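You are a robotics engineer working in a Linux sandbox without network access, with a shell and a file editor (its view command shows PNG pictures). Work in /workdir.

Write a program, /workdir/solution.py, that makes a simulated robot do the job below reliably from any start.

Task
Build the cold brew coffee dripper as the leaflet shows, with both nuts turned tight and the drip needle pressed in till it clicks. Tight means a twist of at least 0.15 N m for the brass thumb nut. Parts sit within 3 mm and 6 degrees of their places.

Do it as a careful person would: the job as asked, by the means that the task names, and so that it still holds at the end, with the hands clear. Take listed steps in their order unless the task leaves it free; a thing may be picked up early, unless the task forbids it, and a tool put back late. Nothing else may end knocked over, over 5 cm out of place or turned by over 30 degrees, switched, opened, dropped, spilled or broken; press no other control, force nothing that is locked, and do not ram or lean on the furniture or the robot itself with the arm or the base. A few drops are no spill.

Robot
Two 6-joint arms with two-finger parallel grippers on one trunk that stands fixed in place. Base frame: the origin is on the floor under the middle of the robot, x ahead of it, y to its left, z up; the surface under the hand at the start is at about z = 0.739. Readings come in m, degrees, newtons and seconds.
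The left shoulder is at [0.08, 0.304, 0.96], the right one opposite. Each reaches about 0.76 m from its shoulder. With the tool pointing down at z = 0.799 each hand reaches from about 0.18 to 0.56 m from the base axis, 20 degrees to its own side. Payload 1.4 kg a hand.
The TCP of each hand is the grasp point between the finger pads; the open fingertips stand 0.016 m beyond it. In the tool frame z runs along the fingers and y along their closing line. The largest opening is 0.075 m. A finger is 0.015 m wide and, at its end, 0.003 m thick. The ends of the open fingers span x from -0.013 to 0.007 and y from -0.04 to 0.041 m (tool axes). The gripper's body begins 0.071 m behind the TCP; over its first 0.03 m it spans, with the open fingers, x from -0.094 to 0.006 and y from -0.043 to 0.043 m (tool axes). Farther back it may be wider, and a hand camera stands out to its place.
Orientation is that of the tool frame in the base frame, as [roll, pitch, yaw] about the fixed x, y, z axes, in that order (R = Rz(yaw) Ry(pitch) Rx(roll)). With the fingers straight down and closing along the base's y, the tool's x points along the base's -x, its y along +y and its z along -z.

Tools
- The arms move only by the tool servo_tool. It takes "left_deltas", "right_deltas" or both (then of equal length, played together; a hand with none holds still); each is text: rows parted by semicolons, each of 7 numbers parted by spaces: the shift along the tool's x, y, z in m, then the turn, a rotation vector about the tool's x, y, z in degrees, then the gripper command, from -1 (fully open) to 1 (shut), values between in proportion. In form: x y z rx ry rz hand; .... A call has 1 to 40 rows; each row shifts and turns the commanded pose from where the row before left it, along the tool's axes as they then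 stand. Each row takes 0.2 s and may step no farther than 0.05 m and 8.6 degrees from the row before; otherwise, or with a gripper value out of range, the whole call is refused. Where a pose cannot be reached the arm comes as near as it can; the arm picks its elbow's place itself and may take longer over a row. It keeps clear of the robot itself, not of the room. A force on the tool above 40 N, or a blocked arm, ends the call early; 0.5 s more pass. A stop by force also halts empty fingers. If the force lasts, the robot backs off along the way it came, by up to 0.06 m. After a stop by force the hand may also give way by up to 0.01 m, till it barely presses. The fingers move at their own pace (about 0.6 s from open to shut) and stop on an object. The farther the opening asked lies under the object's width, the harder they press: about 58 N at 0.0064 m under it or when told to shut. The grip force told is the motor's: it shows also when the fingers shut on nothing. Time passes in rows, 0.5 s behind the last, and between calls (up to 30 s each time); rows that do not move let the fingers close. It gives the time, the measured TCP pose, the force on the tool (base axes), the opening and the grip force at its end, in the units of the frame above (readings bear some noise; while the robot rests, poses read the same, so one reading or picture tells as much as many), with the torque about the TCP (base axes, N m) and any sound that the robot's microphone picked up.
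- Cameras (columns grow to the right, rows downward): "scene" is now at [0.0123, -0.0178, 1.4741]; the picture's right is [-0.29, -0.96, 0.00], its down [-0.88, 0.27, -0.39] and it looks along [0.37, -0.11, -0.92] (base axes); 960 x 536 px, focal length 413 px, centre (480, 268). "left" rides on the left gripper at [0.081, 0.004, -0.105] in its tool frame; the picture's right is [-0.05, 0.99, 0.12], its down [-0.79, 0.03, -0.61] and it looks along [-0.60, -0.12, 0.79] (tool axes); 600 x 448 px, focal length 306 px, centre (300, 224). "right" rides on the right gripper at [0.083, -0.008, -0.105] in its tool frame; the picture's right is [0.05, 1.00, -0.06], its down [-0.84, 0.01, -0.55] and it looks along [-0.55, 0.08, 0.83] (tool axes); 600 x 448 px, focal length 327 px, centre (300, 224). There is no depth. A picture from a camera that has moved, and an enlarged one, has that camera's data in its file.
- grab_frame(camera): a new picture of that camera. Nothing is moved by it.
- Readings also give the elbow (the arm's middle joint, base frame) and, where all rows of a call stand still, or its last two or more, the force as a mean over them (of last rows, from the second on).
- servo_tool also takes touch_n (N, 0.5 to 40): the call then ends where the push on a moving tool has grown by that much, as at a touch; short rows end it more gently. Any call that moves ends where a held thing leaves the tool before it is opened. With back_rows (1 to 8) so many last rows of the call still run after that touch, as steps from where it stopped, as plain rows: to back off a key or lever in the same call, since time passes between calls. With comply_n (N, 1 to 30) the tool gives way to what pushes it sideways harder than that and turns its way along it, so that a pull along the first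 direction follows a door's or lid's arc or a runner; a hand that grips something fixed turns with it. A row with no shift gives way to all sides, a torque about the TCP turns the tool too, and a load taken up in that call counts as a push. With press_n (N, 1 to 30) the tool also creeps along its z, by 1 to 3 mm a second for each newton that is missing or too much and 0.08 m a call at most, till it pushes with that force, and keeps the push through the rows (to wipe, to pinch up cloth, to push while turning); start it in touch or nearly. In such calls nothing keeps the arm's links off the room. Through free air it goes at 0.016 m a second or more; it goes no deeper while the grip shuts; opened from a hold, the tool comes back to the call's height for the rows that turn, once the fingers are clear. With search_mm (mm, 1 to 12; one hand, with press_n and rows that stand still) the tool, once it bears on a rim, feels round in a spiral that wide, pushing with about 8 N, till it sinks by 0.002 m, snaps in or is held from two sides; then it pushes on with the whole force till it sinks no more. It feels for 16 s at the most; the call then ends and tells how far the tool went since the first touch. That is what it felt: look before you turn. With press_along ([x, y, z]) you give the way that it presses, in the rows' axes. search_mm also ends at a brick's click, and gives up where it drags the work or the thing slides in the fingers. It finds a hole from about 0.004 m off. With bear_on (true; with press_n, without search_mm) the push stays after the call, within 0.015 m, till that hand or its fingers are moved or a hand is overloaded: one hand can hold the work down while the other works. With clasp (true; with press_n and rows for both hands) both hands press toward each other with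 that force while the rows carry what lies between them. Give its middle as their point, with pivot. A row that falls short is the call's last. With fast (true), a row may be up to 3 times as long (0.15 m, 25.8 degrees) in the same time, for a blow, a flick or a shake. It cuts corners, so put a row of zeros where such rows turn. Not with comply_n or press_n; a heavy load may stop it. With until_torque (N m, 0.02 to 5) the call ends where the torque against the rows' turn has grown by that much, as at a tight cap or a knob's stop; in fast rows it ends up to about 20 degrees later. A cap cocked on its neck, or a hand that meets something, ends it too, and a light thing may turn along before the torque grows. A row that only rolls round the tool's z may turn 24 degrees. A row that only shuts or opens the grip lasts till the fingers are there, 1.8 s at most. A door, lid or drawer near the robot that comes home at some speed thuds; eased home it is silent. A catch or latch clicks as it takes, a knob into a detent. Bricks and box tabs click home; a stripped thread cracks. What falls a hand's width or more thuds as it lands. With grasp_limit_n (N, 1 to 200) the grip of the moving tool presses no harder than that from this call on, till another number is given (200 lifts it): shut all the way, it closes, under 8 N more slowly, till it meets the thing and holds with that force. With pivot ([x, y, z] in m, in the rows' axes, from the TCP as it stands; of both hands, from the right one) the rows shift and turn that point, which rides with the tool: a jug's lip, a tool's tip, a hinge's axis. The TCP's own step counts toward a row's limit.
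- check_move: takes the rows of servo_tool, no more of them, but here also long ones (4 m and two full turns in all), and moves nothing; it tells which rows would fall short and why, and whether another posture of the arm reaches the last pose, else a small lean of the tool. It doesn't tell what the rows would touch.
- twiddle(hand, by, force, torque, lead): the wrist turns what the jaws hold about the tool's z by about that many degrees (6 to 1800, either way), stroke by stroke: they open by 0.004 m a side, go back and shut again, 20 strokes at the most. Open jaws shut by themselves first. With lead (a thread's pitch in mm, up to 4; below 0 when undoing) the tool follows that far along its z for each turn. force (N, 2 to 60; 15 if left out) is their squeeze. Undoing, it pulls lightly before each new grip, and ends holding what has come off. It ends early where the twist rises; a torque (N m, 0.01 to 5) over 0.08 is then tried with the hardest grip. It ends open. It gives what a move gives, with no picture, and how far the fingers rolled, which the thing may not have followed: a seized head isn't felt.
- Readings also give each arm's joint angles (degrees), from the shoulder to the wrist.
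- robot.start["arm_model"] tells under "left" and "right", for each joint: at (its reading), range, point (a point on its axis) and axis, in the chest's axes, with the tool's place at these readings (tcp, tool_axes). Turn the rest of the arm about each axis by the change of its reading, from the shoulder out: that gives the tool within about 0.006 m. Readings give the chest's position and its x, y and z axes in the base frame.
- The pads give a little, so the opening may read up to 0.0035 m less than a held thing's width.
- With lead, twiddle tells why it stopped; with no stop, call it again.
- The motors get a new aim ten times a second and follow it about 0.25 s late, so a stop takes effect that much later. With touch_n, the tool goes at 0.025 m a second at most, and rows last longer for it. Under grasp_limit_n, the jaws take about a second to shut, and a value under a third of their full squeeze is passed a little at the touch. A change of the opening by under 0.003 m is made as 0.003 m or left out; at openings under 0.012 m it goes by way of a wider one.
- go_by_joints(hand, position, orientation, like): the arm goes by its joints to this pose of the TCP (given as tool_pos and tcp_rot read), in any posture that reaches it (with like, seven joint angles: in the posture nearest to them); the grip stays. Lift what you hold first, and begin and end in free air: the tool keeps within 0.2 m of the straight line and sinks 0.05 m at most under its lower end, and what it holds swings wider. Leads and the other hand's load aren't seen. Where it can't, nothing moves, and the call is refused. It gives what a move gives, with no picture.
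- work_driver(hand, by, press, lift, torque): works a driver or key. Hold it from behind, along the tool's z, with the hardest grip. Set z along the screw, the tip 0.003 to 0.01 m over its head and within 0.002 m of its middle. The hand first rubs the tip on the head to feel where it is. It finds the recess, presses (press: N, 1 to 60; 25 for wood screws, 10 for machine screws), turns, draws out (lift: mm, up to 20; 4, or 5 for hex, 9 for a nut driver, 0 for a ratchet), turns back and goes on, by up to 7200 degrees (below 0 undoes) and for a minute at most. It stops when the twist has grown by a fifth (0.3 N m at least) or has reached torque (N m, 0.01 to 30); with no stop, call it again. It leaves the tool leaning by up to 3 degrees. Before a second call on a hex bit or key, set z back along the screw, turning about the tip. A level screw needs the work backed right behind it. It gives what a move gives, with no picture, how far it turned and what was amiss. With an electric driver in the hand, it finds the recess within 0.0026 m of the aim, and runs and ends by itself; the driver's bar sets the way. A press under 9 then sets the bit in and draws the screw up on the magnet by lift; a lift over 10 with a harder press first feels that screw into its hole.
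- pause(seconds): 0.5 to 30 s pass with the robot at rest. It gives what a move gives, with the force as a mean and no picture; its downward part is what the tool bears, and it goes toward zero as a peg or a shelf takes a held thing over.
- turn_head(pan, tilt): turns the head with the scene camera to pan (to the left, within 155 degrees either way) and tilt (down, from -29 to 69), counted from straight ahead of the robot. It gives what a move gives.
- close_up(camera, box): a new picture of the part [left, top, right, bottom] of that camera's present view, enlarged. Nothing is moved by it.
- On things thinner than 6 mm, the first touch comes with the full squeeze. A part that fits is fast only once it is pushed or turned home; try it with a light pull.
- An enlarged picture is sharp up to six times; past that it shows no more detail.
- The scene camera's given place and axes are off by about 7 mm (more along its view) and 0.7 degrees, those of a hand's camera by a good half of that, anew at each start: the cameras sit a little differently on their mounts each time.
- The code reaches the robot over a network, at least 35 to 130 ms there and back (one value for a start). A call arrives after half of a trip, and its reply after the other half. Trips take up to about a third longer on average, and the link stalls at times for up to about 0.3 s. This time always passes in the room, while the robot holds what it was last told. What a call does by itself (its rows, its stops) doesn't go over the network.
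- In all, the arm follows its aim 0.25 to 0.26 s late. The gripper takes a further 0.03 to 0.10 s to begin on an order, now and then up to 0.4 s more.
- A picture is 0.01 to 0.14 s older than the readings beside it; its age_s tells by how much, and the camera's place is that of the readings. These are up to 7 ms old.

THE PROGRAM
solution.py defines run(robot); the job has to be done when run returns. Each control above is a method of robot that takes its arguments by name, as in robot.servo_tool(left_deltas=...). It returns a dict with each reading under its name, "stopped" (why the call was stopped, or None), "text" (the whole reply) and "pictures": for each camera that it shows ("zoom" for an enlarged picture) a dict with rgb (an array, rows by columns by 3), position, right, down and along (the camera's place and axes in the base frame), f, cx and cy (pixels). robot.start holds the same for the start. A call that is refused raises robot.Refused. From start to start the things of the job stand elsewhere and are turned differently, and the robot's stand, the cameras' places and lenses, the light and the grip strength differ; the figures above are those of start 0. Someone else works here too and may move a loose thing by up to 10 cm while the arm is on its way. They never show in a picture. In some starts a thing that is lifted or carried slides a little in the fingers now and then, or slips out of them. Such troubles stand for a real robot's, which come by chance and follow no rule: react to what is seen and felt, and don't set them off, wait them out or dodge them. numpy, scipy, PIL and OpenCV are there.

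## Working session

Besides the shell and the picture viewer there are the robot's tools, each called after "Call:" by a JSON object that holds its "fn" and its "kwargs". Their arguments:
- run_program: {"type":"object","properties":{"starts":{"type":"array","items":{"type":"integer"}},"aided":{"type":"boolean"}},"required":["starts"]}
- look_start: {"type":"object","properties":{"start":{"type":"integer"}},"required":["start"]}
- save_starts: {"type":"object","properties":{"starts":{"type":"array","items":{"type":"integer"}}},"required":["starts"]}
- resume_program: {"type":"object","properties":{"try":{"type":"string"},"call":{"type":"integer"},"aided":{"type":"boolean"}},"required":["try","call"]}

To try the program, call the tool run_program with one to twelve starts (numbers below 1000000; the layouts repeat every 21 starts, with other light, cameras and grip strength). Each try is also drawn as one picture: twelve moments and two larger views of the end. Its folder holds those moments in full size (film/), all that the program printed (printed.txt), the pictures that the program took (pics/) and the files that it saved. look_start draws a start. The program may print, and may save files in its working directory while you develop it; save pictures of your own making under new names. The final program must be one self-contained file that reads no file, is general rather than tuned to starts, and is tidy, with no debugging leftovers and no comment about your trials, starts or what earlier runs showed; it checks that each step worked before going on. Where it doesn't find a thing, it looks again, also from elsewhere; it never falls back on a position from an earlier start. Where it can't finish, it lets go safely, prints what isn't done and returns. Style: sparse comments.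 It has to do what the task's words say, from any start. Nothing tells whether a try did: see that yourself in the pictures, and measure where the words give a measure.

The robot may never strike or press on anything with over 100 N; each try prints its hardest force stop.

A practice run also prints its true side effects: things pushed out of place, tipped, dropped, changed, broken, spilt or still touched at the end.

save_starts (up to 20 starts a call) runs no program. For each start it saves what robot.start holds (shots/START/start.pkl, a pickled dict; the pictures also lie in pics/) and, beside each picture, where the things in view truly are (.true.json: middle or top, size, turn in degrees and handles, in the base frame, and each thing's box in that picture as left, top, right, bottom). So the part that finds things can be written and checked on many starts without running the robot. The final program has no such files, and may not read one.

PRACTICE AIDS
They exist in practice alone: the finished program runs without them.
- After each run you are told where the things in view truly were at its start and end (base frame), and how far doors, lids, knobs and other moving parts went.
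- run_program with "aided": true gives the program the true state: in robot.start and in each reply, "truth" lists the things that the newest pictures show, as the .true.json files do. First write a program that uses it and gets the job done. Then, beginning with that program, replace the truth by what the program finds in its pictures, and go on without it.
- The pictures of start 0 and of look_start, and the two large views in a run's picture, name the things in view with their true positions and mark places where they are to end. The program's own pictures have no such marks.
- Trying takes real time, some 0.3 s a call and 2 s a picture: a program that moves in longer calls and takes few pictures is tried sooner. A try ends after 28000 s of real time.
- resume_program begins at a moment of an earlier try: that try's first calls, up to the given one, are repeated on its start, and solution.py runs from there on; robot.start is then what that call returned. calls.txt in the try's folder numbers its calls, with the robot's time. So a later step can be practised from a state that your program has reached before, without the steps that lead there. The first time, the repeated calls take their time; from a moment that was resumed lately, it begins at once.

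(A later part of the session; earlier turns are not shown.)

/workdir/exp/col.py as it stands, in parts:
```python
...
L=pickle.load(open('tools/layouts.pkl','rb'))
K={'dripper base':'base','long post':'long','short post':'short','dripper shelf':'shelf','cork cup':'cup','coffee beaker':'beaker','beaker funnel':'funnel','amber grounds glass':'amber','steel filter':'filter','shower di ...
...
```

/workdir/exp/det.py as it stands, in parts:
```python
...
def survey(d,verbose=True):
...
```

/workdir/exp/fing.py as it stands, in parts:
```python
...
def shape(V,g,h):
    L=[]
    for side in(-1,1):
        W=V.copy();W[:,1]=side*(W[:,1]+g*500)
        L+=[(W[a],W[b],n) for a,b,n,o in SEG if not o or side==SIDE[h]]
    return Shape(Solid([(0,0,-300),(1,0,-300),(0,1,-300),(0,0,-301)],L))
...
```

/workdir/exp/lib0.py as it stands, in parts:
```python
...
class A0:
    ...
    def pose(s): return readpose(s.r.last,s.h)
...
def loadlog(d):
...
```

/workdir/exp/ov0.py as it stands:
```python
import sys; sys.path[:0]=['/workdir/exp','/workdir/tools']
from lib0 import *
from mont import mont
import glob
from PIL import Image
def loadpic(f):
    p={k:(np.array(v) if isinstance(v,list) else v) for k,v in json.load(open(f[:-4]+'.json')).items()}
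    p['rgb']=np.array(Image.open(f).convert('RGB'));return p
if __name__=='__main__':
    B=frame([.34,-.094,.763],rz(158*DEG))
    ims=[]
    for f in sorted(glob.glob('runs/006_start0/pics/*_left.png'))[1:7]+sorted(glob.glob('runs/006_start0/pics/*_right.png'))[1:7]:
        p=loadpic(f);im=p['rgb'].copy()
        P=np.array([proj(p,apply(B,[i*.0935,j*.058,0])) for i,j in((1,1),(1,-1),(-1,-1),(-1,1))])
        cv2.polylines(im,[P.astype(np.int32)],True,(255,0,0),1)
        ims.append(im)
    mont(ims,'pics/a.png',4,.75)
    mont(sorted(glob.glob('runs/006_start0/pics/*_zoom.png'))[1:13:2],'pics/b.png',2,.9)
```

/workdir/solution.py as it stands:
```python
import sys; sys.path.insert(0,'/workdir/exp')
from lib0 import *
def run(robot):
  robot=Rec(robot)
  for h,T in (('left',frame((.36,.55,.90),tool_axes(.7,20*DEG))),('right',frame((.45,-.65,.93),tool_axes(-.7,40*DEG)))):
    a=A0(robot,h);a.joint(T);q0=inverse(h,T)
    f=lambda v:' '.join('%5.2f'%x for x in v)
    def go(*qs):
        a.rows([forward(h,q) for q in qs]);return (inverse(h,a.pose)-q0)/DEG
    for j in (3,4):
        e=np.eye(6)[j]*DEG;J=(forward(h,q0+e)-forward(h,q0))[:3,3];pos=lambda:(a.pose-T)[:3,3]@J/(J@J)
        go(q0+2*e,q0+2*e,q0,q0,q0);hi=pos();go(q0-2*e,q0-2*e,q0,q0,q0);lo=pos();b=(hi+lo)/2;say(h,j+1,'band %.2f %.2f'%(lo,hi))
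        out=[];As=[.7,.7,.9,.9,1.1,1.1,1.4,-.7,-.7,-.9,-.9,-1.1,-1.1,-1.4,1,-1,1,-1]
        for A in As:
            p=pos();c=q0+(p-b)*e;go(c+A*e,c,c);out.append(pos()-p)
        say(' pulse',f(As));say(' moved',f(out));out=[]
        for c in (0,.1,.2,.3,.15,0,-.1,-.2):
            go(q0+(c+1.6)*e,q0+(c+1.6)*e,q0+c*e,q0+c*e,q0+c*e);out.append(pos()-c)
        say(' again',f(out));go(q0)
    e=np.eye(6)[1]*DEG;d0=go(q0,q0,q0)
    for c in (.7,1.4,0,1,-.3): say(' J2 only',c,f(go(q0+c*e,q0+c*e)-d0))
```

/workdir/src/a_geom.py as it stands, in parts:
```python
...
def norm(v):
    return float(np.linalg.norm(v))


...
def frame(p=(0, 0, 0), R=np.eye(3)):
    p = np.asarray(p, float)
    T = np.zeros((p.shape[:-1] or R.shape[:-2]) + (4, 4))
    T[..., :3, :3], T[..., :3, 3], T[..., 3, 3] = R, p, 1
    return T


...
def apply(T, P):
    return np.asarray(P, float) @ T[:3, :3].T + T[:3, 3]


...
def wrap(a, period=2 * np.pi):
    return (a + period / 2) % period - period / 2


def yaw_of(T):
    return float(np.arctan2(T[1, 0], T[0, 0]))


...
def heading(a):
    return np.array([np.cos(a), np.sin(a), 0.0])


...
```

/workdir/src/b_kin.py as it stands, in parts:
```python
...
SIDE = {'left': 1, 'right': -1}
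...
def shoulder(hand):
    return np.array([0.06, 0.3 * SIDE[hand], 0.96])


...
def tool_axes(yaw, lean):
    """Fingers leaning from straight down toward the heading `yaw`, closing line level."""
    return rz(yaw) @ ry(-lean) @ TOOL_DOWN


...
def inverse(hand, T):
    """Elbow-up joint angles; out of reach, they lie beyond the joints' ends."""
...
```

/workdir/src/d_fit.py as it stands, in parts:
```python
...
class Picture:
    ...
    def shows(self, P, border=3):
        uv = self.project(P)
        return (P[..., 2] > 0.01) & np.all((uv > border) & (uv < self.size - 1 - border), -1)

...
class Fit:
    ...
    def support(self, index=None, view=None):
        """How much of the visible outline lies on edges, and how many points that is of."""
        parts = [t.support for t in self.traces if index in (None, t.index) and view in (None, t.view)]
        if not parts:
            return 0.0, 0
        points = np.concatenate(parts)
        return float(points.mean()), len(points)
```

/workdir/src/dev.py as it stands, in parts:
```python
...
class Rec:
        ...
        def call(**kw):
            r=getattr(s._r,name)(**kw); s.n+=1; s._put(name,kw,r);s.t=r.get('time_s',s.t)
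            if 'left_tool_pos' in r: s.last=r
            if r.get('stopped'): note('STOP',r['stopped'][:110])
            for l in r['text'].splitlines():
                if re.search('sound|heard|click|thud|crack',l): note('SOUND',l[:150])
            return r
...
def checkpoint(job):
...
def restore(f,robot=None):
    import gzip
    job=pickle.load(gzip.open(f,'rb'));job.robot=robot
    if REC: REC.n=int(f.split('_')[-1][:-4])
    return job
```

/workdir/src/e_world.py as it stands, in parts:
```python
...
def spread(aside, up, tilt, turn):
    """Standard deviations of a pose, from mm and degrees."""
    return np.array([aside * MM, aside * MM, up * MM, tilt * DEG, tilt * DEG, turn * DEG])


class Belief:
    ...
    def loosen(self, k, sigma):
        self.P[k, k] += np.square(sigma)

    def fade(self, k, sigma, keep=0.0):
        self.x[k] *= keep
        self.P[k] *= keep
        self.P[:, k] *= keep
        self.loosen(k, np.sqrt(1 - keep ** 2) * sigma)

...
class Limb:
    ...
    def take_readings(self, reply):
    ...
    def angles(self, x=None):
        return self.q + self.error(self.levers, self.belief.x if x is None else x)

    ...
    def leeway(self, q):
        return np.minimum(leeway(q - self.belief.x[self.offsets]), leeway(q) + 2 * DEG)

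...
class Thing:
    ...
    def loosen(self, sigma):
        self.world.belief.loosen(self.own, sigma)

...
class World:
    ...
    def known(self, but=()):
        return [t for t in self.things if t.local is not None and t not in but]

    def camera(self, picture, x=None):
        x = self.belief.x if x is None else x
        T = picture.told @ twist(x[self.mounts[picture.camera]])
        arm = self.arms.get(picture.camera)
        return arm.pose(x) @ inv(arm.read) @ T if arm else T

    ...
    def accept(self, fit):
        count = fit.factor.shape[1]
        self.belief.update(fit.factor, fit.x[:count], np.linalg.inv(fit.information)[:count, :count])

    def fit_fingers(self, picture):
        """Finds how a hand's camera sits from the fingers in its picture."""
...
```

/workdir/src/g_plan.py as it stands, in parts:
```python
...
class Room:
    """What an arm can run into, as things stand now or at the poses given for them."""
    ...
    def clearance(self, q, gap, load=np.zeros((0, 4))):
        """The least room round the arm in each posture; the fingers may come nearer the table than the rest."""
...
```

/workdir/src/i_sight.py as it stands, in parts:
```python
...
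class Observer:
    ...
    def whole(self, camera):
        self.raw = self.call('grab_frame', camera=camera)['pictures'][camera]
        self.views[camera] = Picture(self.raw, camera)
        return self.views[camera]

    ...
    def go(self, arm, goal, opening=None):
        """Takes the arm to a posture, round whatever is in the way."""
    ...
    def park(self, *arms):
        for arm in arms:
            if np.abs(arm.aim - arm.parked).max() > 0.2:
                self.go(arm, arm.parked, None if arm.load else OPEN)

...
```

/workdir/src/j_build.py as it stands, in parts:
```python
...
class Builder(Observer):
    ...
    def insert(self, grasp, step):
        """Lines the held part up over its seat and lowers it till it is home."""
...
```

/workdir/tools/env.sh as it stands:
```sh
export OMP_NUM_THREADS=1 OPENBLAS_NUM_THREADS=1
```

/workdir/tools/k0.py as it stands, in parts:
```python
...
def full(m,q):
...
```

View /workdir/pics/m2.png

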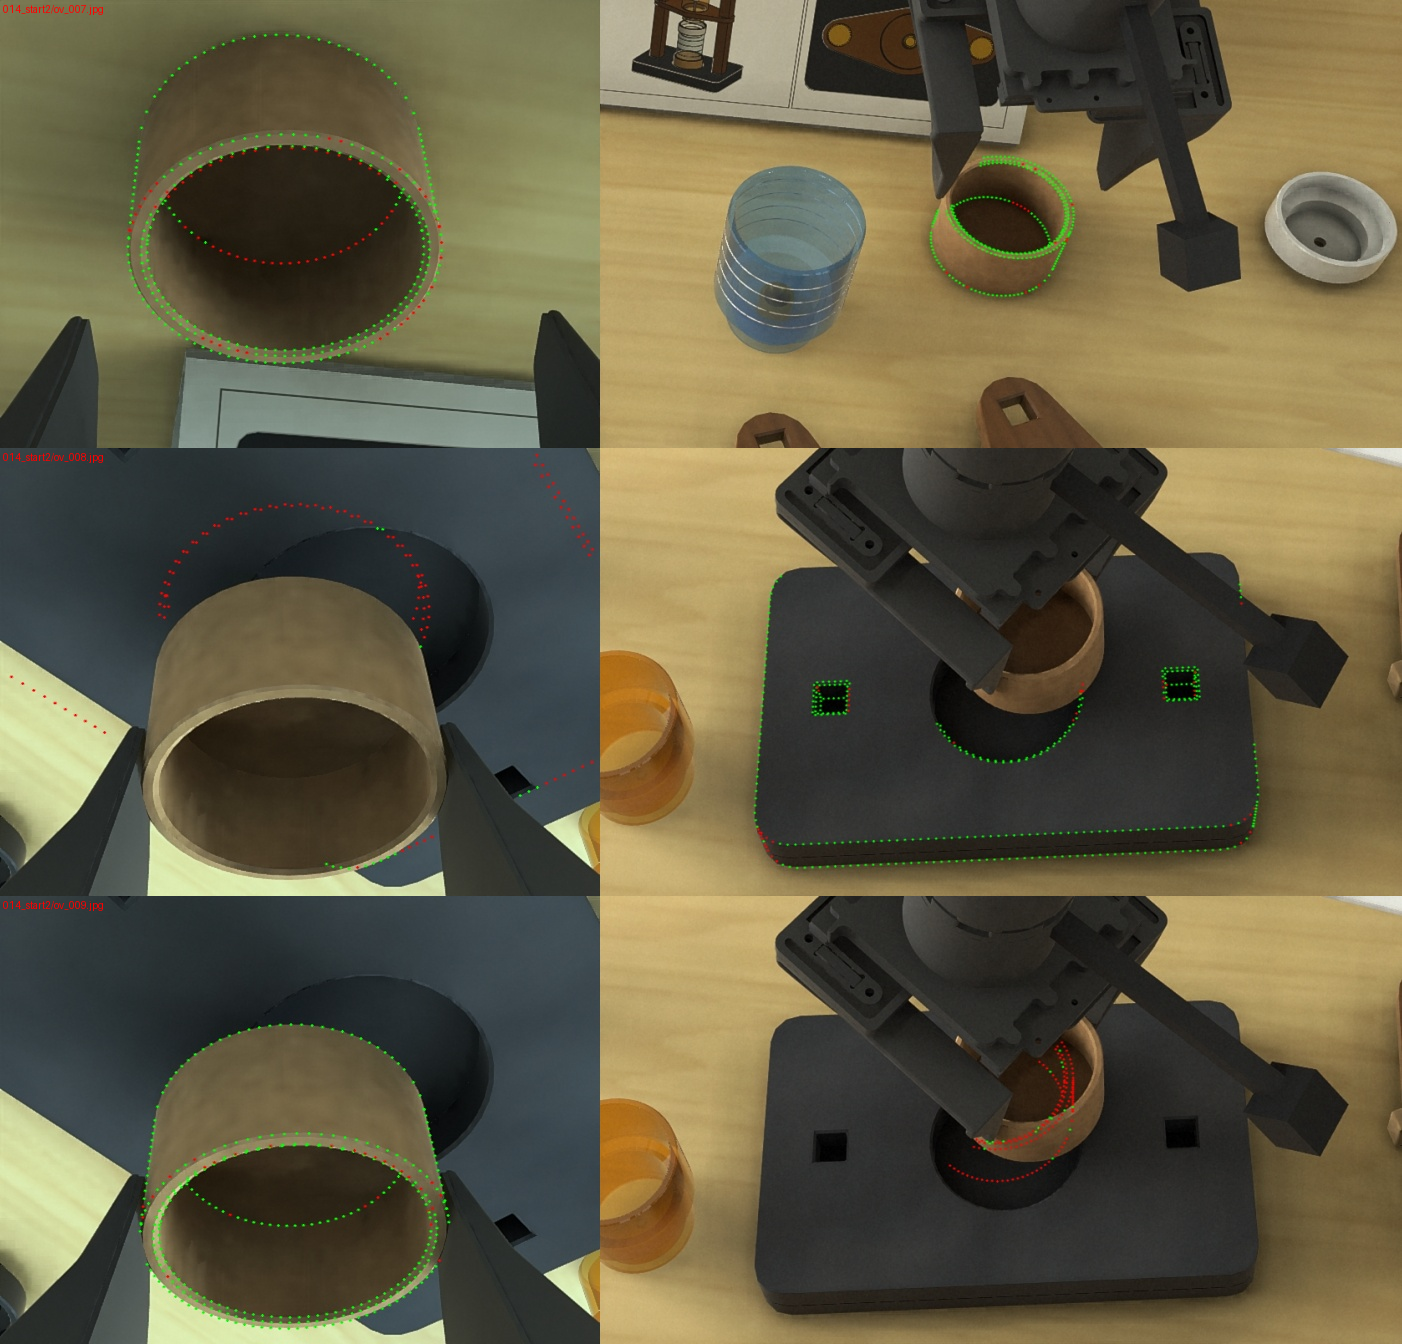

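```bash
cd /workdir && cat exp/mkw.py exp/cal1.py runs/006_start2/solution.py; ls runs/006_start2 runs/006_start2/pics | head -40; cat exp/mock.py; cat exp/detall.py
```

```text
import sys; sys.path[:0]=['/workdir/exp','/workdir/tools','/workdir/src']
import pickle
from f_find import *
from col import K,L
def true_world(lay):
    """The surveyed world, pulled onto the true layout."""
    w=pickle.load(open(f'/workdir/tools/world_{lay}.pkl','rb'));T=[t for t in L[lay] if t['name'] in K]
    pairs=[];used=[]
    for t in T:
        c=[x for x in w.all(K[t['name']]) if x not in used]
        x=min(c,key=lambda x:9 if x.local is None else norm(x.middle[:2]-np.array(t['centre'][:2])));used.append(x);pairs.append((x,t))
    ok=[(x,t) for x,t in pairs if x.local is not None and x.kind not in('long','short')]
    A=np.linalg.lstsq(np.array([[*x.middle[:2],1] for x,t in ok]),np.array([t['centre'][:2] for x,t in ok]),rcond=None)[0]
    b=[t for t in T if 'base' in t['name']][0];old={x:raised(x.pose(),-w.table) for x in w.known()}
    w.belief.x[:]=0;w.belief.x[SCALE]=b['size'][0]/.2;w.belief.x[TABLE]=b['foot_top_z'][0]
    for x,P in old.items():
        P[:2,3]=np.r_[P[:2,3],1]@A;x.lay(raised(P,w.table),np.zeros(6))
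    for x,t in pairs:
        if x.local is None: x.lay(frame((*t['centre'][:2],w.table)),np.zeros(6))
    return w
if __name__=='__main__':
    for lay in range(21):
        w=true_world(lay);b=w.one('base');r=w.one('rack')
        print(lay,'s %.2f'%w.scale,'base',(b.position[:2]*1000).round(),round(wrap(yaw_of(b.pose()),np.pi)/DEG),'rack',(r.position[:2]*1000).round(),round(wrap(yaw_of(r.pose()),np.pi)/DEG),
          'shelves',[(*(t.position[:2]*1000).round().astype(int).tolist(),round(wrap(yaw_of(t.pose()),np.pi)/DEG),round(tilt_of(t.pose())/DEG)) for t in w.all('shelf')],
          'far',[(t.kind,round(d*1000)) for t in w.known() if t.kind not in FITTINGS and (d:=min(norm((t.position-shoulder(h))[:2]) for h in SIDE))>.6 or (t.kind not in FITTINGS and d<.2)])
import sys; sys.path[:0]=['/workdir/exp','/workdir/tools']
from cal0 import *
from scipy.optimize import least_squares
out=pickle.load(open('exp/cal0.pkl','rb'))
L=pickle.load(open('tools/layouts.pkl','rb'))
def gravity(h,q):
    T,P,A=chain(h,q)
    m=[(1.4,(P[1]+P[2])/2,1),(1.0,(P[2]+P[3])/2,2),(.45,(P[3]+P[4])/2,3),(.4,P[4],4),(.6,apply(T,[-.04,0,-.09]),5)]
    return np.array([sum(np.cross(c-P[j],[0,0,-9.81*w])@A[j] for w,c,k in m if k>=j) for j in range(6)])
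for st in (0,2):
  b=[t for t in L[st] if 'base' in t['name']][0];Bc=frame(b['centre'])
  for h in SIDE:
    D=[o for o in out if o[0]==st and o[2]==h and o[7]>.7]
    Q=[inverse(h,o[3]) for o in D];G=[gravity(h,q) for q in Q]
    M=inv(D[0][3])@D[0][4]
    for use in (0,1):
      def res(x,raw=False):
        r=[]
        W=Bc@tw(x[12:18]*np.r_[.001,.001,.001,.0005,.0005,.01])@inv(Bc)
        for o,q,g in zip(D,Q,G):
            C=W@forward(h,q+x[:6]*2*DEG+use*x[18:24]*g*[0,.002,.002,.01,.01,.01])@M@tw(x[6:12]*np.r_[[.004]*3,[.4*DEG]*3])
            C[:3,3]=Bc[:3,3]+(C[:3,3]-Bc[:3,3])*(1+.003*x[24])
            E=inv(o[5])@C;e=np.r_[E[:3,3],rotvec(E[:3,:3])]
            if raw:
                T,P,A=chain(h,q);J=np.r_[C[:3,:3].T@np.cross(A,C[:3,3]-P).T,C[:3,:3].T@A.T]
                dq=-np.linalg.solve(J.T@o[6]@J+np.eye(6)/(.5*DEG)**2,J.T@o[6]@e)
                pb=apply(inv(C),Bc[:3,3])
                r.append(np.r_[(apply(E,pb)-pb)*1000,e[3:]/DEG,dq/DEG,q/DEG,g[3:]])
            else:
                S=np.linalg.inv(o[6])+np.diag(np.r_[[.0005]*3,[.1*DEG]*3]**2)
                r.append(np.linalg.cholesky(np.linalg.inv(S)).T@e)
        return np.array(r) if raw else np.r_[np.concatenate(r),x]
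      x=least_squares(res,np.zeros(25)).x
      R=res(x,True)
      print(st,h,len(D),use,'off',x[:6]*2,'cam',x[6:9]*4,x[9:12]*.4,'sag',x[18:24]*[0,.002,.002,.01,.01,.01]/DEG,'rms',R.std(0)[:12])
    if h=='right' and st==2: print(R)
import sys; sys.path.insert(0,'/workdir/exp')
from lib0 import *
def run(robot):
    robot=Rec(robot)
    T={t['name']:t for t in robot.start['truth']}
    B=np.array(T['dripper base']['centre']); B[2]=T['dripper base']['foot_top_z'][1]
    arms={h:A0(robot,h) for h in SIDE}
    for a in arms.values():
        say(gap_between(a.pose,forward(a.h,readq(robot.last,a.h))))
        a.park(); say(a.err())
    robot.turn_head(pan=0,tilt=60)
    robot.pause(seconds=1)
    p=robot.grab_frame(camera='scene')['pictures']['scene']
    zoom(robot,'scene',p,B,4)
    rng=np.random.default_rng(0)
    for a in arms.values():
        n=0
        while n<22:
            yaw=bearing(a.h,B)+rng.uniform(-100,100)*DEG; lean=rng.uniform(-40,15)*DEG
            R=tool_axes(yaw,lean)@rx(rng.uniform(-15,15)*DEG)
            d=rng.uniform(.2,.34)
            loc=np.array([.083,0,-.105])+d*unit(np.array([-.35,0,.93]))
            P=frame(B-R@loc,R)
            q=inverse(a.h,P,5*DEG)
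            if q is None or P[2,3]<.88 or apply(P,[-.09,0,-.07])[2]<.9 or P[0,3]>.48 or P[0,3]<.25 or apply(P,[.09,0,-.1])[0]<.2: continue
            n+=1
            a.joint(P); e=a.err(); a.rows([P]*2); say(a.h,q/DEG,e,a.err())
            robot.grab_frame(camera=a.h)
            if n%3==0: zoom(robot,'scene',p,apply(P,[-.02,0,-.06]),2.5)
        a.joint(raised(P,.02) if inverse(a.h,raised(P,.02),0.) is not None else P)
        a.park()
runs/006_start2:
calls.txt
film
film.png
log.pkl
pics
printed.txt
say.txt
solution.py

runs/006_start2/pics:
000_left.json
000_left.png
000_right.json
000_right.png
000_scene.json
000_scene.png
006_scene.json
006_scene.png
007_zoom.json
007_zoom.png
011_left.json
011_left.png
014_left.json
014_left.png
018_left.json
018_left.png
019_zoom.json
019_zoom.png
023_left.json
023_left.png
026_left.json
026_left.png
030_left.json
030_left.png
031_zoom.json
031_zoom.png
034_left.json
034_left.png
038_left.json
"""Kinematic stand-in for the robot, with perfect sight: tests planning and routing."""
import sys; sys.path[:0]=['/workdir/exp','/workdir/tools','/workdir/src']
from mkw import *
from j_build import *
import dev,time,traceback
from scipy.spatial.transform import Rotation
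class Fake:
    def __init__(s,w):
        s.w=w;s.T={h:a.read.copy() for h,a in w.arms.items()};s.g={h:.075 for h in SIDE};s.t=0;s.n=0;s.job=None;s.low=9
    def reply(s):
        r=dict(stopped=None,text='')
        for h in SIDE: r.update({h+'_tool_pos':s.T[h][:3,3].copy(),h+'_tcp_rot':Rotation.from_matrix(s.T[h][:3,:3]).as_euler('xyz',degrees=True),h+'_finger_gap':s.g[h],h+'_contact_force':[0,0,0],h+'_ft_torque':[0,0,0]})
        return r
    def servo_tool(s,**kw):
        s.n+=1;s.t+=.6
        for h in SIDE:
            for row in kw[h+'_deltas'].split(';') if h+'_deltas' in kw else ():
                v=np.array(row.split(),float);assert norm(v[:3])<=.05 and norm(v[3:6])<=8.6 and abs(v[6])<=1
                s.T[h]=s.T[h]@frame(v[:3],rot(v[3:6]*DEG));s.g[h]=(1-v[6])*.0375;s.t+=.2
                if v[6]==1:
                    t=s.w.arms[h].load or min(s.w.known(),key=lambda t:9*(t.kind not in GRIPS)+t.shape.distance(apply(np.linalg.inv(t.place())@s.T[h],[(0,y,.014) for y in (-.004,0,.004)])).min())
                    s.g[h]=GRIPS[t.kind][0]*MM*s.w.scale-.001
        return s.reply()
    def pause(s,**kw): return s.reply()
class Mock(Builder):
    def __init__(s,lay):
        w=s.world=true_world(lay);s.robot=Fake(w);s.arms=list(w.arms.values());s.heard=''
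        for a in s.arms: a.__class__=Arm;a.connect(s.call)
        s.begin()
    def pictures(s,*a): return []
    def sight(s,*a,**k): return True
    def review(s,*a,**k): return True
    def tighten(s,*a,**k): return True
    def press_needle(s,*a,**k): return True
def one(lay):
    dev.OUT=open(f'/tmp/mock_{lay}.txt','w');dev.checkpoint=lambda j:None;t0=time.time();j=Mock(lay);e=''
    try: j.build()
    except Setback as x: e=str(x)
    except Exception: e=traceback.format_exc()[-700:]
    txt=open(f'/tmp/mock_{lay}.txt').read().splitlines()
    return '%d built %d sim %.0f calls %d cpu %.0f %s'%(lay,len(j.built),j.robot.t,j.robot.n,time.time()-t0,e)+''.join('\n      '+l for l in txt if l.startswith(' plan') and 'False' not in l or 'etback' in l)
if __name__=='__main__':
    from multiprocessing import Pool
    with Pool(2) as P:
        for r in P.imap(one,[int(a) for a in sys.argv[1:]] or range(21)): print(r,flush=True)
import sys; sys.path[:0]=['/workdir/exp','/workdir/tools']
from det import *
import glob,os
def one(d):
    st=int(d.split('start')[1]);w,p=survey(d,False)
    T=L[st%21];out=[]
    s=[t for t in T if 'base' in t['name']][0]['size'][0]/.2
    for t in T:
        if t['name'] not in K: continue
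        k=K[t['name']];c=[x for x in w.all(k) if x.local is not None]
        e=min([norm(x.middle[:2]-np.array(t['centre'][:2])) for x in c],default=9)
        if e>.036: out.append('%s %.0f'%(k,e*1000))
    print('   st',st,'lay',st%21,'s true %.3f'%s,'lost',[t.kind for t in w.things if t.local is None],'off',out,flush=True)
    F=p.F;C=[]
    for t in list(w.things):
        g=Thing(w,t.kind);g.marks=(0,0,0,0)
        if t.kind not in ('base',*FITTINGS) and os.environ.get('PH') and t is w.one(t.kind):
            x,P=w.belief.x.copy(),w.belief.P.copy();F.find_upright(g);w.belief.x,w.belief.P=x,P
        C.append((t.kind,getattr(t,'marks',(0,0,0,0)),g.marks))
    pickle.dump(C,open(f'tools/col_{st}.pkl','wb'))
    cv2.imwrite(f'pics/det_{st}.png',overlay(w,p,.62)[...,::-1])
    pickle.dump(w,open(f'tools/world_{st%21}.pkl','wb'))
if __name__=='__main__':
    from multiprocessing import Pool
    ds=sys.argv[1:] or sorted(glob.glob('runs/01[012]_start1*'))
    with Pool(2) as P: P.map(one,ds,1)
```

```bash
cd /workdir && . tools/env.sh && cat exp/col.py | head -8; cat > exp/cal2.py <<'E'
import sys; sys.path[:0]=['/workdir/exp','/workdir/tools','/workdir/src']
from lib0 import loadlog
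from j_build import *
from col import K
import dev,glob
from PIL import Image
def truth_world(L,job):
    w=job.world;T={t['name']:t for n,name,kw,r in L[:26][::-1] for t in r.get('truth',[]) if t['name'] in K}
    b=T['dripper base'];old={t:t.pose() for t in w.known()};used=[]
    w.belief.fade(np.array([0,1]),np.array([.002,.0004]));w.belief.x[:2]=b['size'][0]/.2,b['foot_top_z'][0]
    for t in T.values():
        c=[x for x in w.all(K[t['name']]) if x not in used and x in old]
        if not c: continue
        x=min(c,key=lambda x:norm(old[x][:2,3]-t['centre'][:2]));used.append(x)
        yaw=yaw_of(old[x]);per=SYMMETRY.get(x.kind,0)
        if per: yaw+=wrap(t['yaw']*DEG-yaw,np.pi/2)
        if __name__=='__main__': print(x.kind,(old[x][:3,3]-(*t['centre'][:2],t['foot_top_z'][0]))*1000,(yaw_of(old[x])-yaw)/DEG)
        x.lay(frame((*t['centre'][:2],t['foot_top_z'][0]),rz(yaw)),spread(.4,.3,0,.5))
    for x in w.things:
        if x not in used: x.local=None
    return w
if __name__=='__main__':
    d=sys.argv[1];L=loadlog(d);job=dev.restore(sorted(glob.glob(d+'/state_*.pkl'),key=len)[0]);dev.OUT=open('/tmp/o.txt','w')
    w=truth_world(L,job)
    for a in job.arms:
        m=w.mounts[a.name];print(a.name,'mount',w.belief.x[m]/spread(1,1,1,1),np.sqrt(np.diag(w.belief.P))[m]/spread(1,1,1,1),'off',w.belief.x[a.offsets]/DEG,np.sqrt(np.diag(w.belief.P))[a.offsets]/DEG,'sag',w.belief.x[a.sag]/DEG)
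    m=w.mounts['scene'];print('scene',w.belief.x[m]/spread(1,1,1,1),np.sqrt(np.diag(w.belief.P))[m]/spread(1,1,1,1))
    for a in job.arms:
        w.belief.fade(w.mounts[a.name],spread(2.5,5.6,.25,.25));a.take_readings(L[0][3])
        p=Picture(dict(L[0][3]['pictures'][a.name],rgb=np.array(Image.open(d+f'/pics/000_{a.name}.png').convert('RGB'))),a.name)
        w.fit_fingers(p);print(a.name,'mount',w.belief.x[w.mounts[a.name]]/spread(1,1,1,1))
    last={}
    for n,name,kw,r in L:
        if 'left_tool_pos' in r:
            for a in job.arms: a.take_readings(r)
        if 'file' in r and kw['camera'] in SIDE:
            a=w.arms[kw['camera']]
            if a.name in last and np.abs(last[a.name]-a.q).max()<3*DEG: continue
            last[a.name]=a.q
            p=Picture(dict(list(r['pictures'].values())[0],rgb=np.array(Image.open(r['file']).convert('RGB'))),a.name)
            back=inv(w.camera(p));seen=[t for t in w.known() if t.kind not in CLARITY and p.shows(apply(back,t.corners),5).any() and (t.kind!='cup' or n<30)]
            if not seen: continue
            w.belief.loosen(a.offsets,np.full(6,1.2*DEG))
            f=max([w.fit([p],seen) for _ in range(3)],key=Fit.support)
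            if f.support()[0]>.5: w.accept(f)
            print(n,a.name,'%.2f/%d'%f.support(),'q',(a.q/DEG).round(),'err',(a.angles()-a.q)/DEG,'sd',np.sqrt(np.diag(w.belief.P))[a.offsets]/DEG)
E
python exp/cal2.py runs/014_start2; python exp/cal2.py runs/014_start0
```

```text
import sys; sys.path[:0]=['/workdir/exp','/workdir/tools']
from cal0 import *
L=pickle.load(open('tools/layouts.pkl','rb'))
K={'dripper base':'base','long post':'long','short post':'short','dripper shelf':'shelf','cork cup':'cup','coffee beaker':'beaker','beaker funnel':'funnel','amber grounds glass':'amber','steel filter':'filter','shower dish':'dish','blue water flask':'flask','flask lid':'lid','brass thumb nut':'nut','drip needle':'needle'}
def feat(c):
    l=np.log(c+8.);return np.stack([l.mean(-1),l[...,0]-l[...,1],l[...,2]-l[...,1]],-1)
if __name__=='__main__':
  R={}
base [-6.2   1.62  0.44] -0.5603349654870553
long [-5.16  0.77  0.  ] 0.9666326255568826
short [-3.95  4.43 -0.08] 2.2374574753913277
shelf [-6.54  1.18 -0.86] -0.28095516535614024
cup [-7.34  0.84  0.61] 0.0
beaker [-6.57  1.43  0.74] 0.0
funnel [-7.23  1.6   0.73] 0.0
amber [-6.41  1.55  0.74] 0.0
filter [-7.99  0.38  0.75] 0.0
dish [-6.42  1.32  0.45] 0.0
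flask [-7.28  1.56  0.73] 0.0
lid [-5.9   0.64  0.74] 0.0
nut [-6.73  2.01  0.73] 0.0
left mount [ 0.16 -1.13 -1.76 -0.57  0.12  0.21] [0.51 0.4  0.33 0.14 0.17 0.14] off [-0.1  -1.52  1.21 -0.1  -1.29 -3.43] [0.15 0.53 0.87 0.76 0.25 0.32] sag [0.   0.61 0.43 1.23 0.83 0.  ]
right mount [ 2.84  3.15 -2.01  0.15  0.15  0.1 ] [0.52 0.4  0.34 0.14 0.17 0.14] off [ 0.05  2.79 -2.11  4.01 -0.24  2.9 ] [0.18 0.49 0.88 0.76 0.26 0.33] sag [ 0.   -1.35  1.44 -1.42 -0.3   0.  ]
scene [-6.39 10.3   6.4   0.19  0.44 -0.  ] [0.88 1.84 2.74 0.04 0.05 0.06]
left mount [ 0.78  0.01 -1.16 -0.17  0.02  0.09]
right mount [ 3.24  2.11 -2.53 -0.1   0.08  0.  ]
13 left 0.81/1515 q [ 3.  7. 91. 82. -0. -8.] err [ 0.34 -1.23  0.87 -0.59 -1.84 -3.67] sd [0.18 0.6  0.6  0.41 0.33 0.37]
15 left 0.82/1713 q [ -8.  -7. 107.  65. -10. -31.] err [ 0.25 -1.13  0.87 -0.5  -1.27 -3.5 ] sd [0.2  0.54 0.62 0.41 0.35 0.38]
17 left 0.86/2079 q [-46.   4.  97.  76.   4.  43.] err [-0.55 -0.1   0.31 -0.27 -0.66 -3.06] sd [0.2  0.55 0.57 0.39 0.35 0.39]
20 right 0.79/1939 q [-4.  7. 91. 82.  0.  8.] err [ 0.57  4.05 -4.19  4.65  0.39  2.26] sd [0.18 0.56 0.56 0.38 0.33 0.37]
22 right 0.82/2270 q [  7. -13. 110.  63.  11.  32.] err [ 0.    4.13 -2.6   3.45 -0.22  2.88] sd [0.2  0.48 0.6  0.41 0.35 0.38]
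24 right 0.84/1714 q [ 45.  -3.  99.  74.  -2. -42.] err [-2.1   3.34 -2.2   3.83 -0.55  5.34] sd [0.19 0.51 0.57 0.38 0.34 0.38]
27 right 0.67/354 q [ 5. 45. 76. 38.  1. -4.] err [ 0.    3.6  -5.57  6.2   0.21  4.26] sd [0.17 0.83 0.7  0.53 0.47 1.04]
35 right 0.30/250 q [50. 40. 85. 35.  0. -2.] err [-0.    3.62 -5.56  6.14  0.19  4.28] sd [1.21 1.46 1.39 1.31 1.29 1.59]
51 right 0.37/220 q [50. 43. 82. 37. -0. -3.] err [-0.    3.61 -5.56  6.14  0.19  4.28] sd [1.71 1.89 1.84 1.78 1.76 1.99]
70 right 0.37/213 q [50. 46. 77. 42.  0. -3.] err [-0.01  3.61 -5.56  6.14  0.19  4.28] sd [2.09 2.24 2.19 2.14 2.13 2.32]
77 right 0.35/228 q [50. 48. 73. 45. -0. -3.] err [-0.01  3.6  -5.56  6.14  0.18  4.28] sd [2.41 2.54 2.5  2.46 2.45 2.61]
96 right 0.37/212 q [50. 52. 66. 52. -0. -3.] err [-0.01  3.59 -5.57  6.15  0.18  4.29] sd [2.69 2.81 2.77 2.73 2.72 2.88]
119 right 0.37/209 q [50. 56. 61. 57. -0. -3.] err [-0.01  3.59 -5.57  6.15  0.18  4.29] sd [2.94 3.05 3.02 2.99 2.98 3.12]
base [ 7.86  3.06 -6.07] 0.3478064820355091
long [ 7.47  7.49 -6.41] -0.06065523479036939
short [ 8.98  7.99 -6.3 ] 0.30917061185178374
shelf [10.66  3.08 -5.84] 0.12898291077291343
cup [ 4.84  6.45 -6.17] 0.0
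beaker [ 9.37  4.13 -6.09] 0.0
funnel [ 8.79  5.77 -6.16] 0.0
amber [ 5.08  5.17 -6.1 ] 0.0
filter [ 9.4   1.2  -6.08] 0.0
dish [12.12  0.4  -6.09] 0.0
flask [ 7.37  5.56 -6.09] 0.0
lid [ 3.01  5.94 -6.09] 0.0
nut [12.34  1.46 -6.08] 0.0
left mount [ 1.83 -0.87  5.22  0.26 -0.16 -0.29] [0.53 0.4  0.33 0.14 0.17 0.15] off [ 3.14  2.17 -1.17  1.52 -2.97 -1.29] [0.17 0.48 0.87 0.77 0.25 0.33] sag [ 0.   -0.72  0.9   1.19 -0.31  0.  ]
right mount [-1.8   0.06  0.09 -0.15 -0.04  0.17] [0.5  0.4  0.34 0.14 0.16 0.15] off [ 0.37  0.17  0.6  -2.64  0.65  2.82] [0.16 0.5  0.87 0.76 0.25 0.32] sag [ 0.   -0.29  0.8   0.14  0.37  0.  ]
scene [-0.74 -1.16 -0.38 -0.47 -0.09 -0.24] [0.86 1.84 2.74 0.04 0.05 0.06]
left mount [ 0.47 -1.57  5.21  0.1   0.18 -0.09]
right mount [-2.4  -0.   -0.01 -0.15  0.09  0.27]
13 left 0.80/1671 q [ 3.  7. 92. 82. -0. -8.] err [ 1.64  2.35 -2.35  2.41 -3.5  -0.43] sd [0.19 0.56 0.58 0.4  0.33 0.37]
15 left 0.79/2378 q [-10. -14. 109.  67.  -8. -34.] err [ 2.07  2.05 -1.39  2.17 -3.26 -0.95] sd [0.2  0.47 0.61 0.42 0.36 0.38]
17 left 0.80/2519 q [-49.  -3.  98.  77.   6.  42.] err [ 2.86  1.3  -0.7   2.3  -3.13 -1.77] sd [0.21 0.49 0.57 0.38 0.35 0.39]
20 right 0.81/1335 q [-3.  7. 92. 82.  0.  8.] err [-0.39 -2.05  1.87 -1.72  1.29  3.06] sd [0.19 0.57 0.58 0.39 0.33 0.37]
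22 right 0.79/2289 q [  8.  -9. 106.  69.  10.  32.] err [ 0.25 -1.91  1.4  -1.32  0.42  2.35] sd [0.21 0.49 0.58 0.39 0.36 0.38]
24 right 0.82/2408 q [ 45.   1.  96.  80.  -3. -42.] err [ 1.18 -0.7   0.92 -1.59  0.04  1.58] sd [0.19 0.51 0.54 0.36 0.34 0.38]
27 left 0.79/357 q [-14.  14. 132.  17.  -1. -14.] err [ 2.16  1.8  -2.12  3.05 -3.32 -1.58] sd [0.21 0.57 0.52 0.48 0.46 1.07]
33 left 0.52/304 q [-57.  46.  77.  38.   3.   1.] err [ 2.19  1.31 -0.95  3.02 -3.09 -1.45] sd [0.15 0.81 0.66 0.5  0.37 0.38]
68 left 0.50/241 q [-57.  52.  67.  45.   3.   2.] err [ 2.19  1.3  -0.95  3.01 -3.09 -1.45] sd [1.21 1.45 1.37 1.3  1.25 1.26]
94 left 0.48/231 q [-57.  54.  64.  48.   3.   2.] err [ 2.19  1.3  -0.96  3.01 -3.09 -1.45] sd [1.7  1.88 1.82 1.77 1.74 1.74]
113 right 0.75/39 q [13. 39. 80. 47.  0. -3.] err [ 0.59 -0.2   1.28 -2.66  0.34  1.66] sd [0.58 0.96 1.03 0.89 0.98 1.2 ]
119 right 0.69/510 q [ 36.  16. 112.  38.  -1.  -4.] err [ 0.4  -1.04  1.64 -2.16 -0.13  2.19] sd [0.18 0.62 0.56 0.46 0.36 0.37]
151 right 0.67/726 q [ 35.  12. 123.  23.   0.  -3.] err [ 0.72 -1.01  1.45 -1.78 -0.41  2.44] sd [0.17 0.59 0.55 0.46 0.36 0.36]
162 right 0.64/500 q [ 36.  16. 126.  15.   0.  -3.] err [ 0.43 -0.97  1.57 -2.22 -0.12  2.59] sd [0.17 0.6  0.53 0.48 0.36 0.36]
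166 right 0.67/412 q [ 36.   7. 124.  25.   0.  -3.] err [ 0.36 -1.12  1.85 -2.33 -0.06  2.69] sd [0.2  0.58 0.58 0.5  0.39 0.39]
169 right 0.61/349 q [ 27.  67.  45.  39.  -8. -18.] err [ 0.16 -1.05  1.99 -1.77  0.06  2.61] sd [0.17 0.95 0.92 0.69 0.65 0.98]
```

```bash
cd /workdir && . tools/env.sh && cat exp/cal0.py | head -40; python exp/cal1.py 2>&1 | cut -c1-260 | head -40
```

```text
import sys; sys.path[:0]=['/workdir/exp','/workdir/tools']
from ov0 import *
from d_fit import *
def draw(fit,v=0,k=1,gamma=1):
    pic=fit.views[v][0]
    im=cv2.resize((255*(pic.rgb/255)**gamma).astype('u1'),None,fx=k,fy=k,interpolation=cv2.INTER_CUBIC)
    for t in fit.traces:
        if t.view!=v: continue
        su=getattr(t,'support',np.zeros(len(t.uv)))
        for (u,w),s in zip((t.uv+.5)*k-.5,su):
            cv2.circle(im,(int(round(u)),int(round(w))),0 if k<1.5 else 1,(0,255,0) if s>.4 else (255,0,0),-1)
    return im
def tw(x): return frame(x[:3],rot(x[3:6]))
def Sc(s): return np.diag([s,s,s,1.])
if __name__=='__main__':
  L=pickle.load(open('tools/layouts.pkl','rb'))
  rng=np.random.default_rng(0);out=[];ims=[]
  for st in (0,2):
    d=f'runs/006_start{st}';log=loadlog(d)
    b=[t for t in L[st] if 'base' in t['name']][0];s=b['size'][0]/.2
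    B=frame([*b['centre'][:2],b['foot_top_z'][0]],rz(b['yaw']*DEG))@Sc(s)
    last=prev=None
    for n,name,kw,r in log:
        if 'left_tool_pos' in r: last=r
        if name=='grab_frame' and kw['camera']!='scene':
            h=kw['camera'];pic=Picture(loadpic(r['file']))
            sig=np.r_[[.005]*3,[2.5*DEG]*3]
            t0=time.time()
            fit=Fit([(pic,[SHAPES['base']],[0])],lambda x:[[inv(pic.told@tw(x*sig))@B]],6).search(rng).refine((4,3,2.5,1.8,1.2,.9,.8))
            C=pic.told@tw(fit.x*sig);T=readpose(last,h)
            Tt=C@inv(pic.told)@T
            print(st,n,h,'%.2f %d'%fit.support(0),(Tt[:3,3]-T[:3,3])*1000,rotvec(Tt[:3,:3]@T[:3,:3].T)/DEG,'%.2f'%(time.time()-t0)) if len(out)%4==0 else 0
            out.append((st,n,h,T,pic.told,C,fit.information/np.outer(sig,sig),fit.support(0)[0],last))
            if len(out)%15==1: ims.append(draw(fit,0,1.5,.7))
  pickle.dump(out,open('exp/cal0.pkl','wb'));mont(ims[:4],'pics/a.png',2)
0 left 22 0 off [ 2.31  1.05  0.26  2.23 -3.05 -1.43] cam [-0.63 -0.43  1.84] [-0.06  0.09  0.17] sag [0. 0. 0. 0. 0. 0.] rms [0.83 0.75 0.92 0.54 0.33 0.38 0.22 0.15 0.17 0.17 0.26 0.23]
0 left 22 1 off [ 2.31  1.43  0.19  2.46 -3.05 -1.45] cam [-0.51 -1.22  2.77] [-0.06  0.08  0.17] sag [-0.   -0.02 -0.09  0.59  0.23  0.15] rms [0.79 0.71 0.91 0.53 0.33 0.37 0.22 0.15 0.17 0.15 0.26 0.24]
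0 right 22 0 off [ 0.02 -1.08  2.17 -2.96  0.64  3.43] cam [-1.31  1.57 -1.72] [-0.25  0.12 -0.06] sag [0. 0. 0. 0. 0. 0.] rms [0.76 0.74 0.79 0.36 0.32 0.18 0.13 0.22 0.26 0.26 0.13 0.18]
0 right 22 1 off [ 0.   -1.7   1.62 -2.36  0.64  3.42] cam [-1.29  0.85 -0.69] [-0.24  0.14 -0.05] sag [0.   0.06 0.03 1.02 0.01 0.05] rms [0.68 0.54 0.55 0.36 0.31 0.18 0.14 0.22 0.25 0.22 0.13 0.19]
2 left 22 0 off [ 0.14  0.    1.03 -1.12 -0.95 -4.34] cam [-1.12  3.38 -4.12] [-0.03  0.13  0.38] sag [0. 0. 0. 0. 0. 0.] rms [0.78 1.09 0.74 0.27 0.26 0.18 0.16 0.16 0.16 0.13 0.15 0.23]
2 left 22 1 off [ 0.13  0.13  0.19 -1.   -0.93 -4.29] cam [-1.1   3.25 -4.12] [-0.06  0.13  0.38] sag [ 0.    0.    0.12  0.22 -0.46  0.14] rms [0.72 1.09 0.73 0.27 0.25 0.18 0.15 0.16 0.16 0.12 0.14 0.23]
2 right 21 0 off [-1.73  1.11 -1.11  4.93 -0.56  3.98] cam [ 3.99  1.12 -3.13] [ 0.05  0.11 -0.21] sag [0. 0. 0. 0. 0. 0.] rms [1.4  0.85 1.32 0.41 0.51 0.33 0.16 0.21 0.34 0.31 0.15 0.17]
2 right 21 1 off [-1.7   3.6  -2.88  5.55 -0.57  3.98] cam [ 3.78 -0.35 -1.16] [-0.    0.1  -0.22] sag [-0.   -0.15  0.02  0.84 -0.27  0.18] rms [1.07 0.93 1.31 0.42 0.47 0.33 0.16 0.22 0.33 0.32 0.15 0.18]
[[ -0.73   0.05  -2.23  -0.37   0.9    0.35   0.28   0.13   0.3   -0.23  -0.18  -0.3   67.85  38.78  59.11  81.24 -21.26  52.21   0.01   0.18  -0.01]
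 [  0.46  -0.52  -1.41   0.82   0.99   1.03   0.41  -0.3    0.63  -0.61  -0.49  -0.2   49.68  39.07  56.76  78.69  -0.09  13.86   0.11   0.01  -0.  ]
 [ -1.64  -0.18   0.65  -0.43  -0.53  -0.53   0.19   0.18  -0.57   0.68  -0.2   -0.16  47.29  49.33  55.15  72.34   9.59  44.71   0.06  -0.06   0.  ]
 [ -1.25   0.13  -1.07  -0.38   0.03  -0.05   0.28   0.15   0.01   0.07  -0.22  -0.31  57.21  33.23  69.89  70.03  -7.09  57.2    0.15   0.07  -0.  ]
 [ -2.23   0.28  -1.06  -0.33   0.03  -0.     0.06  -0.08   0.29   0.03  -0.07  -0.1   58.14  18.29  92.07  56.    -8.35  89.13   0.31   0.09  -0.01]
 [ -0.18  -0.52   0.38  -0.08  -0.53  -0.07   0.06   0.1   -0.34   0.35  -0.04   0.23  50.38  37.1   73.19  60.78   4.25  54.72   0.19  -0.01  -0.  ]
 [  0.4    0.86   1.3    0.47  -0.01   0.1    0.34  -0.22   0.15   0.07  -0.28  -0.27  41.98  47.15  49.44  82.01   5.74 -69.89   0.02  -0.07   0.  ]
 [  1.7    0.24  -0.29  -0.19   0.32   0.05   0.03   0.14  -0.12  -0.    -0.34  -0.11  49.15  43.95  58.68  71.89   1.48   6.02   0.1   -0.01   0.  ]
 [ -0.43  -0.51  -0.7    0.3    0.05   0.4    0.12  -0.16   0.26  -0.28  -0.03   0.1   45.06  24.15  81.71  61.84   6.01  16.55   0.26  -0.04   0.  ]
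 [ -0.13  -0.41   1.33   0.44  -0.58   0.14   0.24  -0.35   0.14  -0.01  -0.25   0.06  37.08  25.62  77.12  68.09  13.55 -86.62   0.21  -0.13   0.  ]
 [  0.86  -0.27   2.1    0.25  -0.22  -0.56  -0.24   0.37  -0.97   0.69   0.08  -0.08  44.68  37.58  68.22  69.41  12.95  83.08   0.11  -0.08  -0.  ]
 [  1.52  -0.28   0.42   0.27   0.23   0.25  -0.12  -0.14   0.16  -0.16  -0.08   0.13  47.84  39.09  68.2   63.9    4.53  15.48   0.18  -0.03   0.  ]
 [  0.73   1.82  -0.69  -0.54   0.31  -0.22   0.03   0.27  -0.02  -0.16  -0.37  -0.32  64.1   44.05  62.62  72.12 -16.09  64.86   0.02   0.14  -0.  ]
 [  0.5    0.     2.03   0.37   0.29   0.04   0.17  -0.31  -0.12   0.37  -0.31  -0.27  26.7   48.49  66.72  70.08  29.08 -74.44  -0.12  -0.24   0.  ]
 [ -1.25   0.46   0.84   0.74  -0.31   0.13   0.32  -0.21  -0.12  -0.06  -0.29  -0.34  24.82  41.15  69.58  72.06  30.15 -72.14  -0.07  -0.24   0.  ]
 [ -0.35   2.52  -2.31  -0.4    0.71   0.15   0.03   0.24   0.33  -0.33  -0.24  -0.21  64.14  37.6   67.15  71.16 -16.62  52.71   0.08   0.15  -0.01]
 [ -0.31  -1.31   1.02   0.48  -0.12   0.4    0.22  -0.2   -0.14   0.14  -0.42   0.16  39.86  41.37  67.16  67.77   7.75 -65.63   0.08  -0.08   0.  ]
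 [  2.27   0.46  -1.87  -0.1    0.85   0.1    0.06   0.27   0.02  -0.44  -0.43  -0.32  62.83  50.29  52.72  75.99 -16.23  33.41   0.     0.14  -0.01]
 [  0.06  -0.11   0.75   0.41   0.12   0.49   0.38  -0.23   0.12   0.01  -0.46  -0.07  42.84  25.6   77.56  66.25   7.05 -34.8    0.23  -0.07   0.  ]
 [  0.36  -1.69   0.11   0.36   0.28   0.1    0.14  -0.13  -0.02  -0.07  -0.29  -0.22  49.44  32.47  65.62  73.5   -0.23 -19.45   0.17  -0.01   0.  ]
 [  0.24   1.24  -1.45  -0.43   0.81  -0.06   0.01   0.12   0.22  -0.27  -0.12  -0.33  66.53  38.41  61.04  78.75 -19.3   66.03   0.03   0.17  -0.  ]]
```

```bash
cd /workdir && cat > solution.py <<'E'
import sys; sys.path.insert(0,'/workdir/src')
from j_build import *
import dev, traceback
def run(robot):
    job=Builder(dev.Rec(robot));job.survey();dev.checkpoint(job);w=job.world;rng=np.random.default_rng(1)
    for arm in job.arms:
        s=SIDE[arm.name];Q=[];room=Room(w,arm)
        while len(Q)<45:
            a=-s*rng.uniform(-30,75)*DEG;r=rng.uniform(.2,.55)
            T=frame(shoulder(arm.name)*(1,1,0)+r*heading(a)+UP*rng.uniform(.86,1.12),tool_axes(a+rng.uniform(-90,90)*DEG,rng.uniform(-35,35)*DEG))
            q=inverse(arm.name,T)
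            if arm.leeway(q)<3*DEG or room.clearance(q,OPEN)<.035: continue
            back=inv(T@arm.mount);v=job.views[arm.name]
            if sum(t.shape.reach/norm(apply(back,t.middle)) for t in w.known() if t.kind not in (*FITTINGS,*CLARITY) and v.shows(apply(back,t.middle),30))<.7: continue
            Q.append(q)
        while Q:
            q=Q.pop(int(np.argmin([np.abs(q-arm.aim).sum() for q in Q])))
            try: job.go(arm,q)
            except Setback: continue
            job.call('pause',seconds=.5);job.whole(arm.name)
        job.park(arm)
E
```

```text
(no output)
```

Call:
{"fn": "run_program", "kwargs": {"starts": [2,3], "aided": true}}

```text
start 2: the simulator could not run this start; take another

start 3: the simulator could not run this start; take another
```

```bash
cd /workdir; ls runs | tail -3; ls runs/017_start2 | head; grep -v ' find' runs/017_start2/say.txt | tail -5; free -m; ps aux --sort=-%cpu | head -5
```

```text
016_start0
017_start2
017_start3
log.pkl
ov
ov_001.jpg
ov_002.jpg
ov_003.jpg
ov_004.jpg
ov_005.jpg
ov_006.jpg
pics
printed.txt
17/29     sight#3 base,shelf,shelf,long,long,short,needle,short 0.86 0.87/1586 z2 64 d [-0.11 5.88 6.67]
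20/37     sight#4 shelf,shelf,short,cup,funnel,dish,nut 0.78 0.75 0.79/1910 z2 26 d [3.09 -7.95 -6.53]
22/40     sight#5 shelf,shelf,base,long,long,cup,short,short 0.81 0.81/2496 z2 63 d [-2.05 3.57 4.2 ]
24/43     sight#6 base,shelf,shelf,long,long,short,short,needle 0.83 0.83/1405 z2 85 d [-4.57 10.29 -1.6 ]
25/47 == checkpoint 0 s 1.0130 table 0.7467 real 49 [0.02 -1.89 1.3 0.27 -1.27 -3.45] [0.7 2.9 -2.32 4.22 -0.28 2.39]
               total        used        free      shared  buff/cache   available
Mem:            3984         327        3681          13         199        3657
Swap:              0           0           0
USER       PID %CPU %MEM    VSZ   RSS TTY      STAT START   TIME COMMAND
root      2763  0.2  0.0      0     0 ?        I    Jan04   1:18 [kdamond.0]
root         1  0.2  0.3  65000 12796 ?        S<Ll Jan04   1:19 /process_api --firecracker-init --addr 0.0.0.0:2024 --max-ws-buffer-size 32768 --block-local-connections --log-vsock-port 5002 --control-vsock-port 5001 --listen-vsock-port 2024 --tcp-readiness-only --auth-required
root      4168  0.0  0.0      0     0 ?        I    01:13   0:00 [kworker/0:1-events]
```

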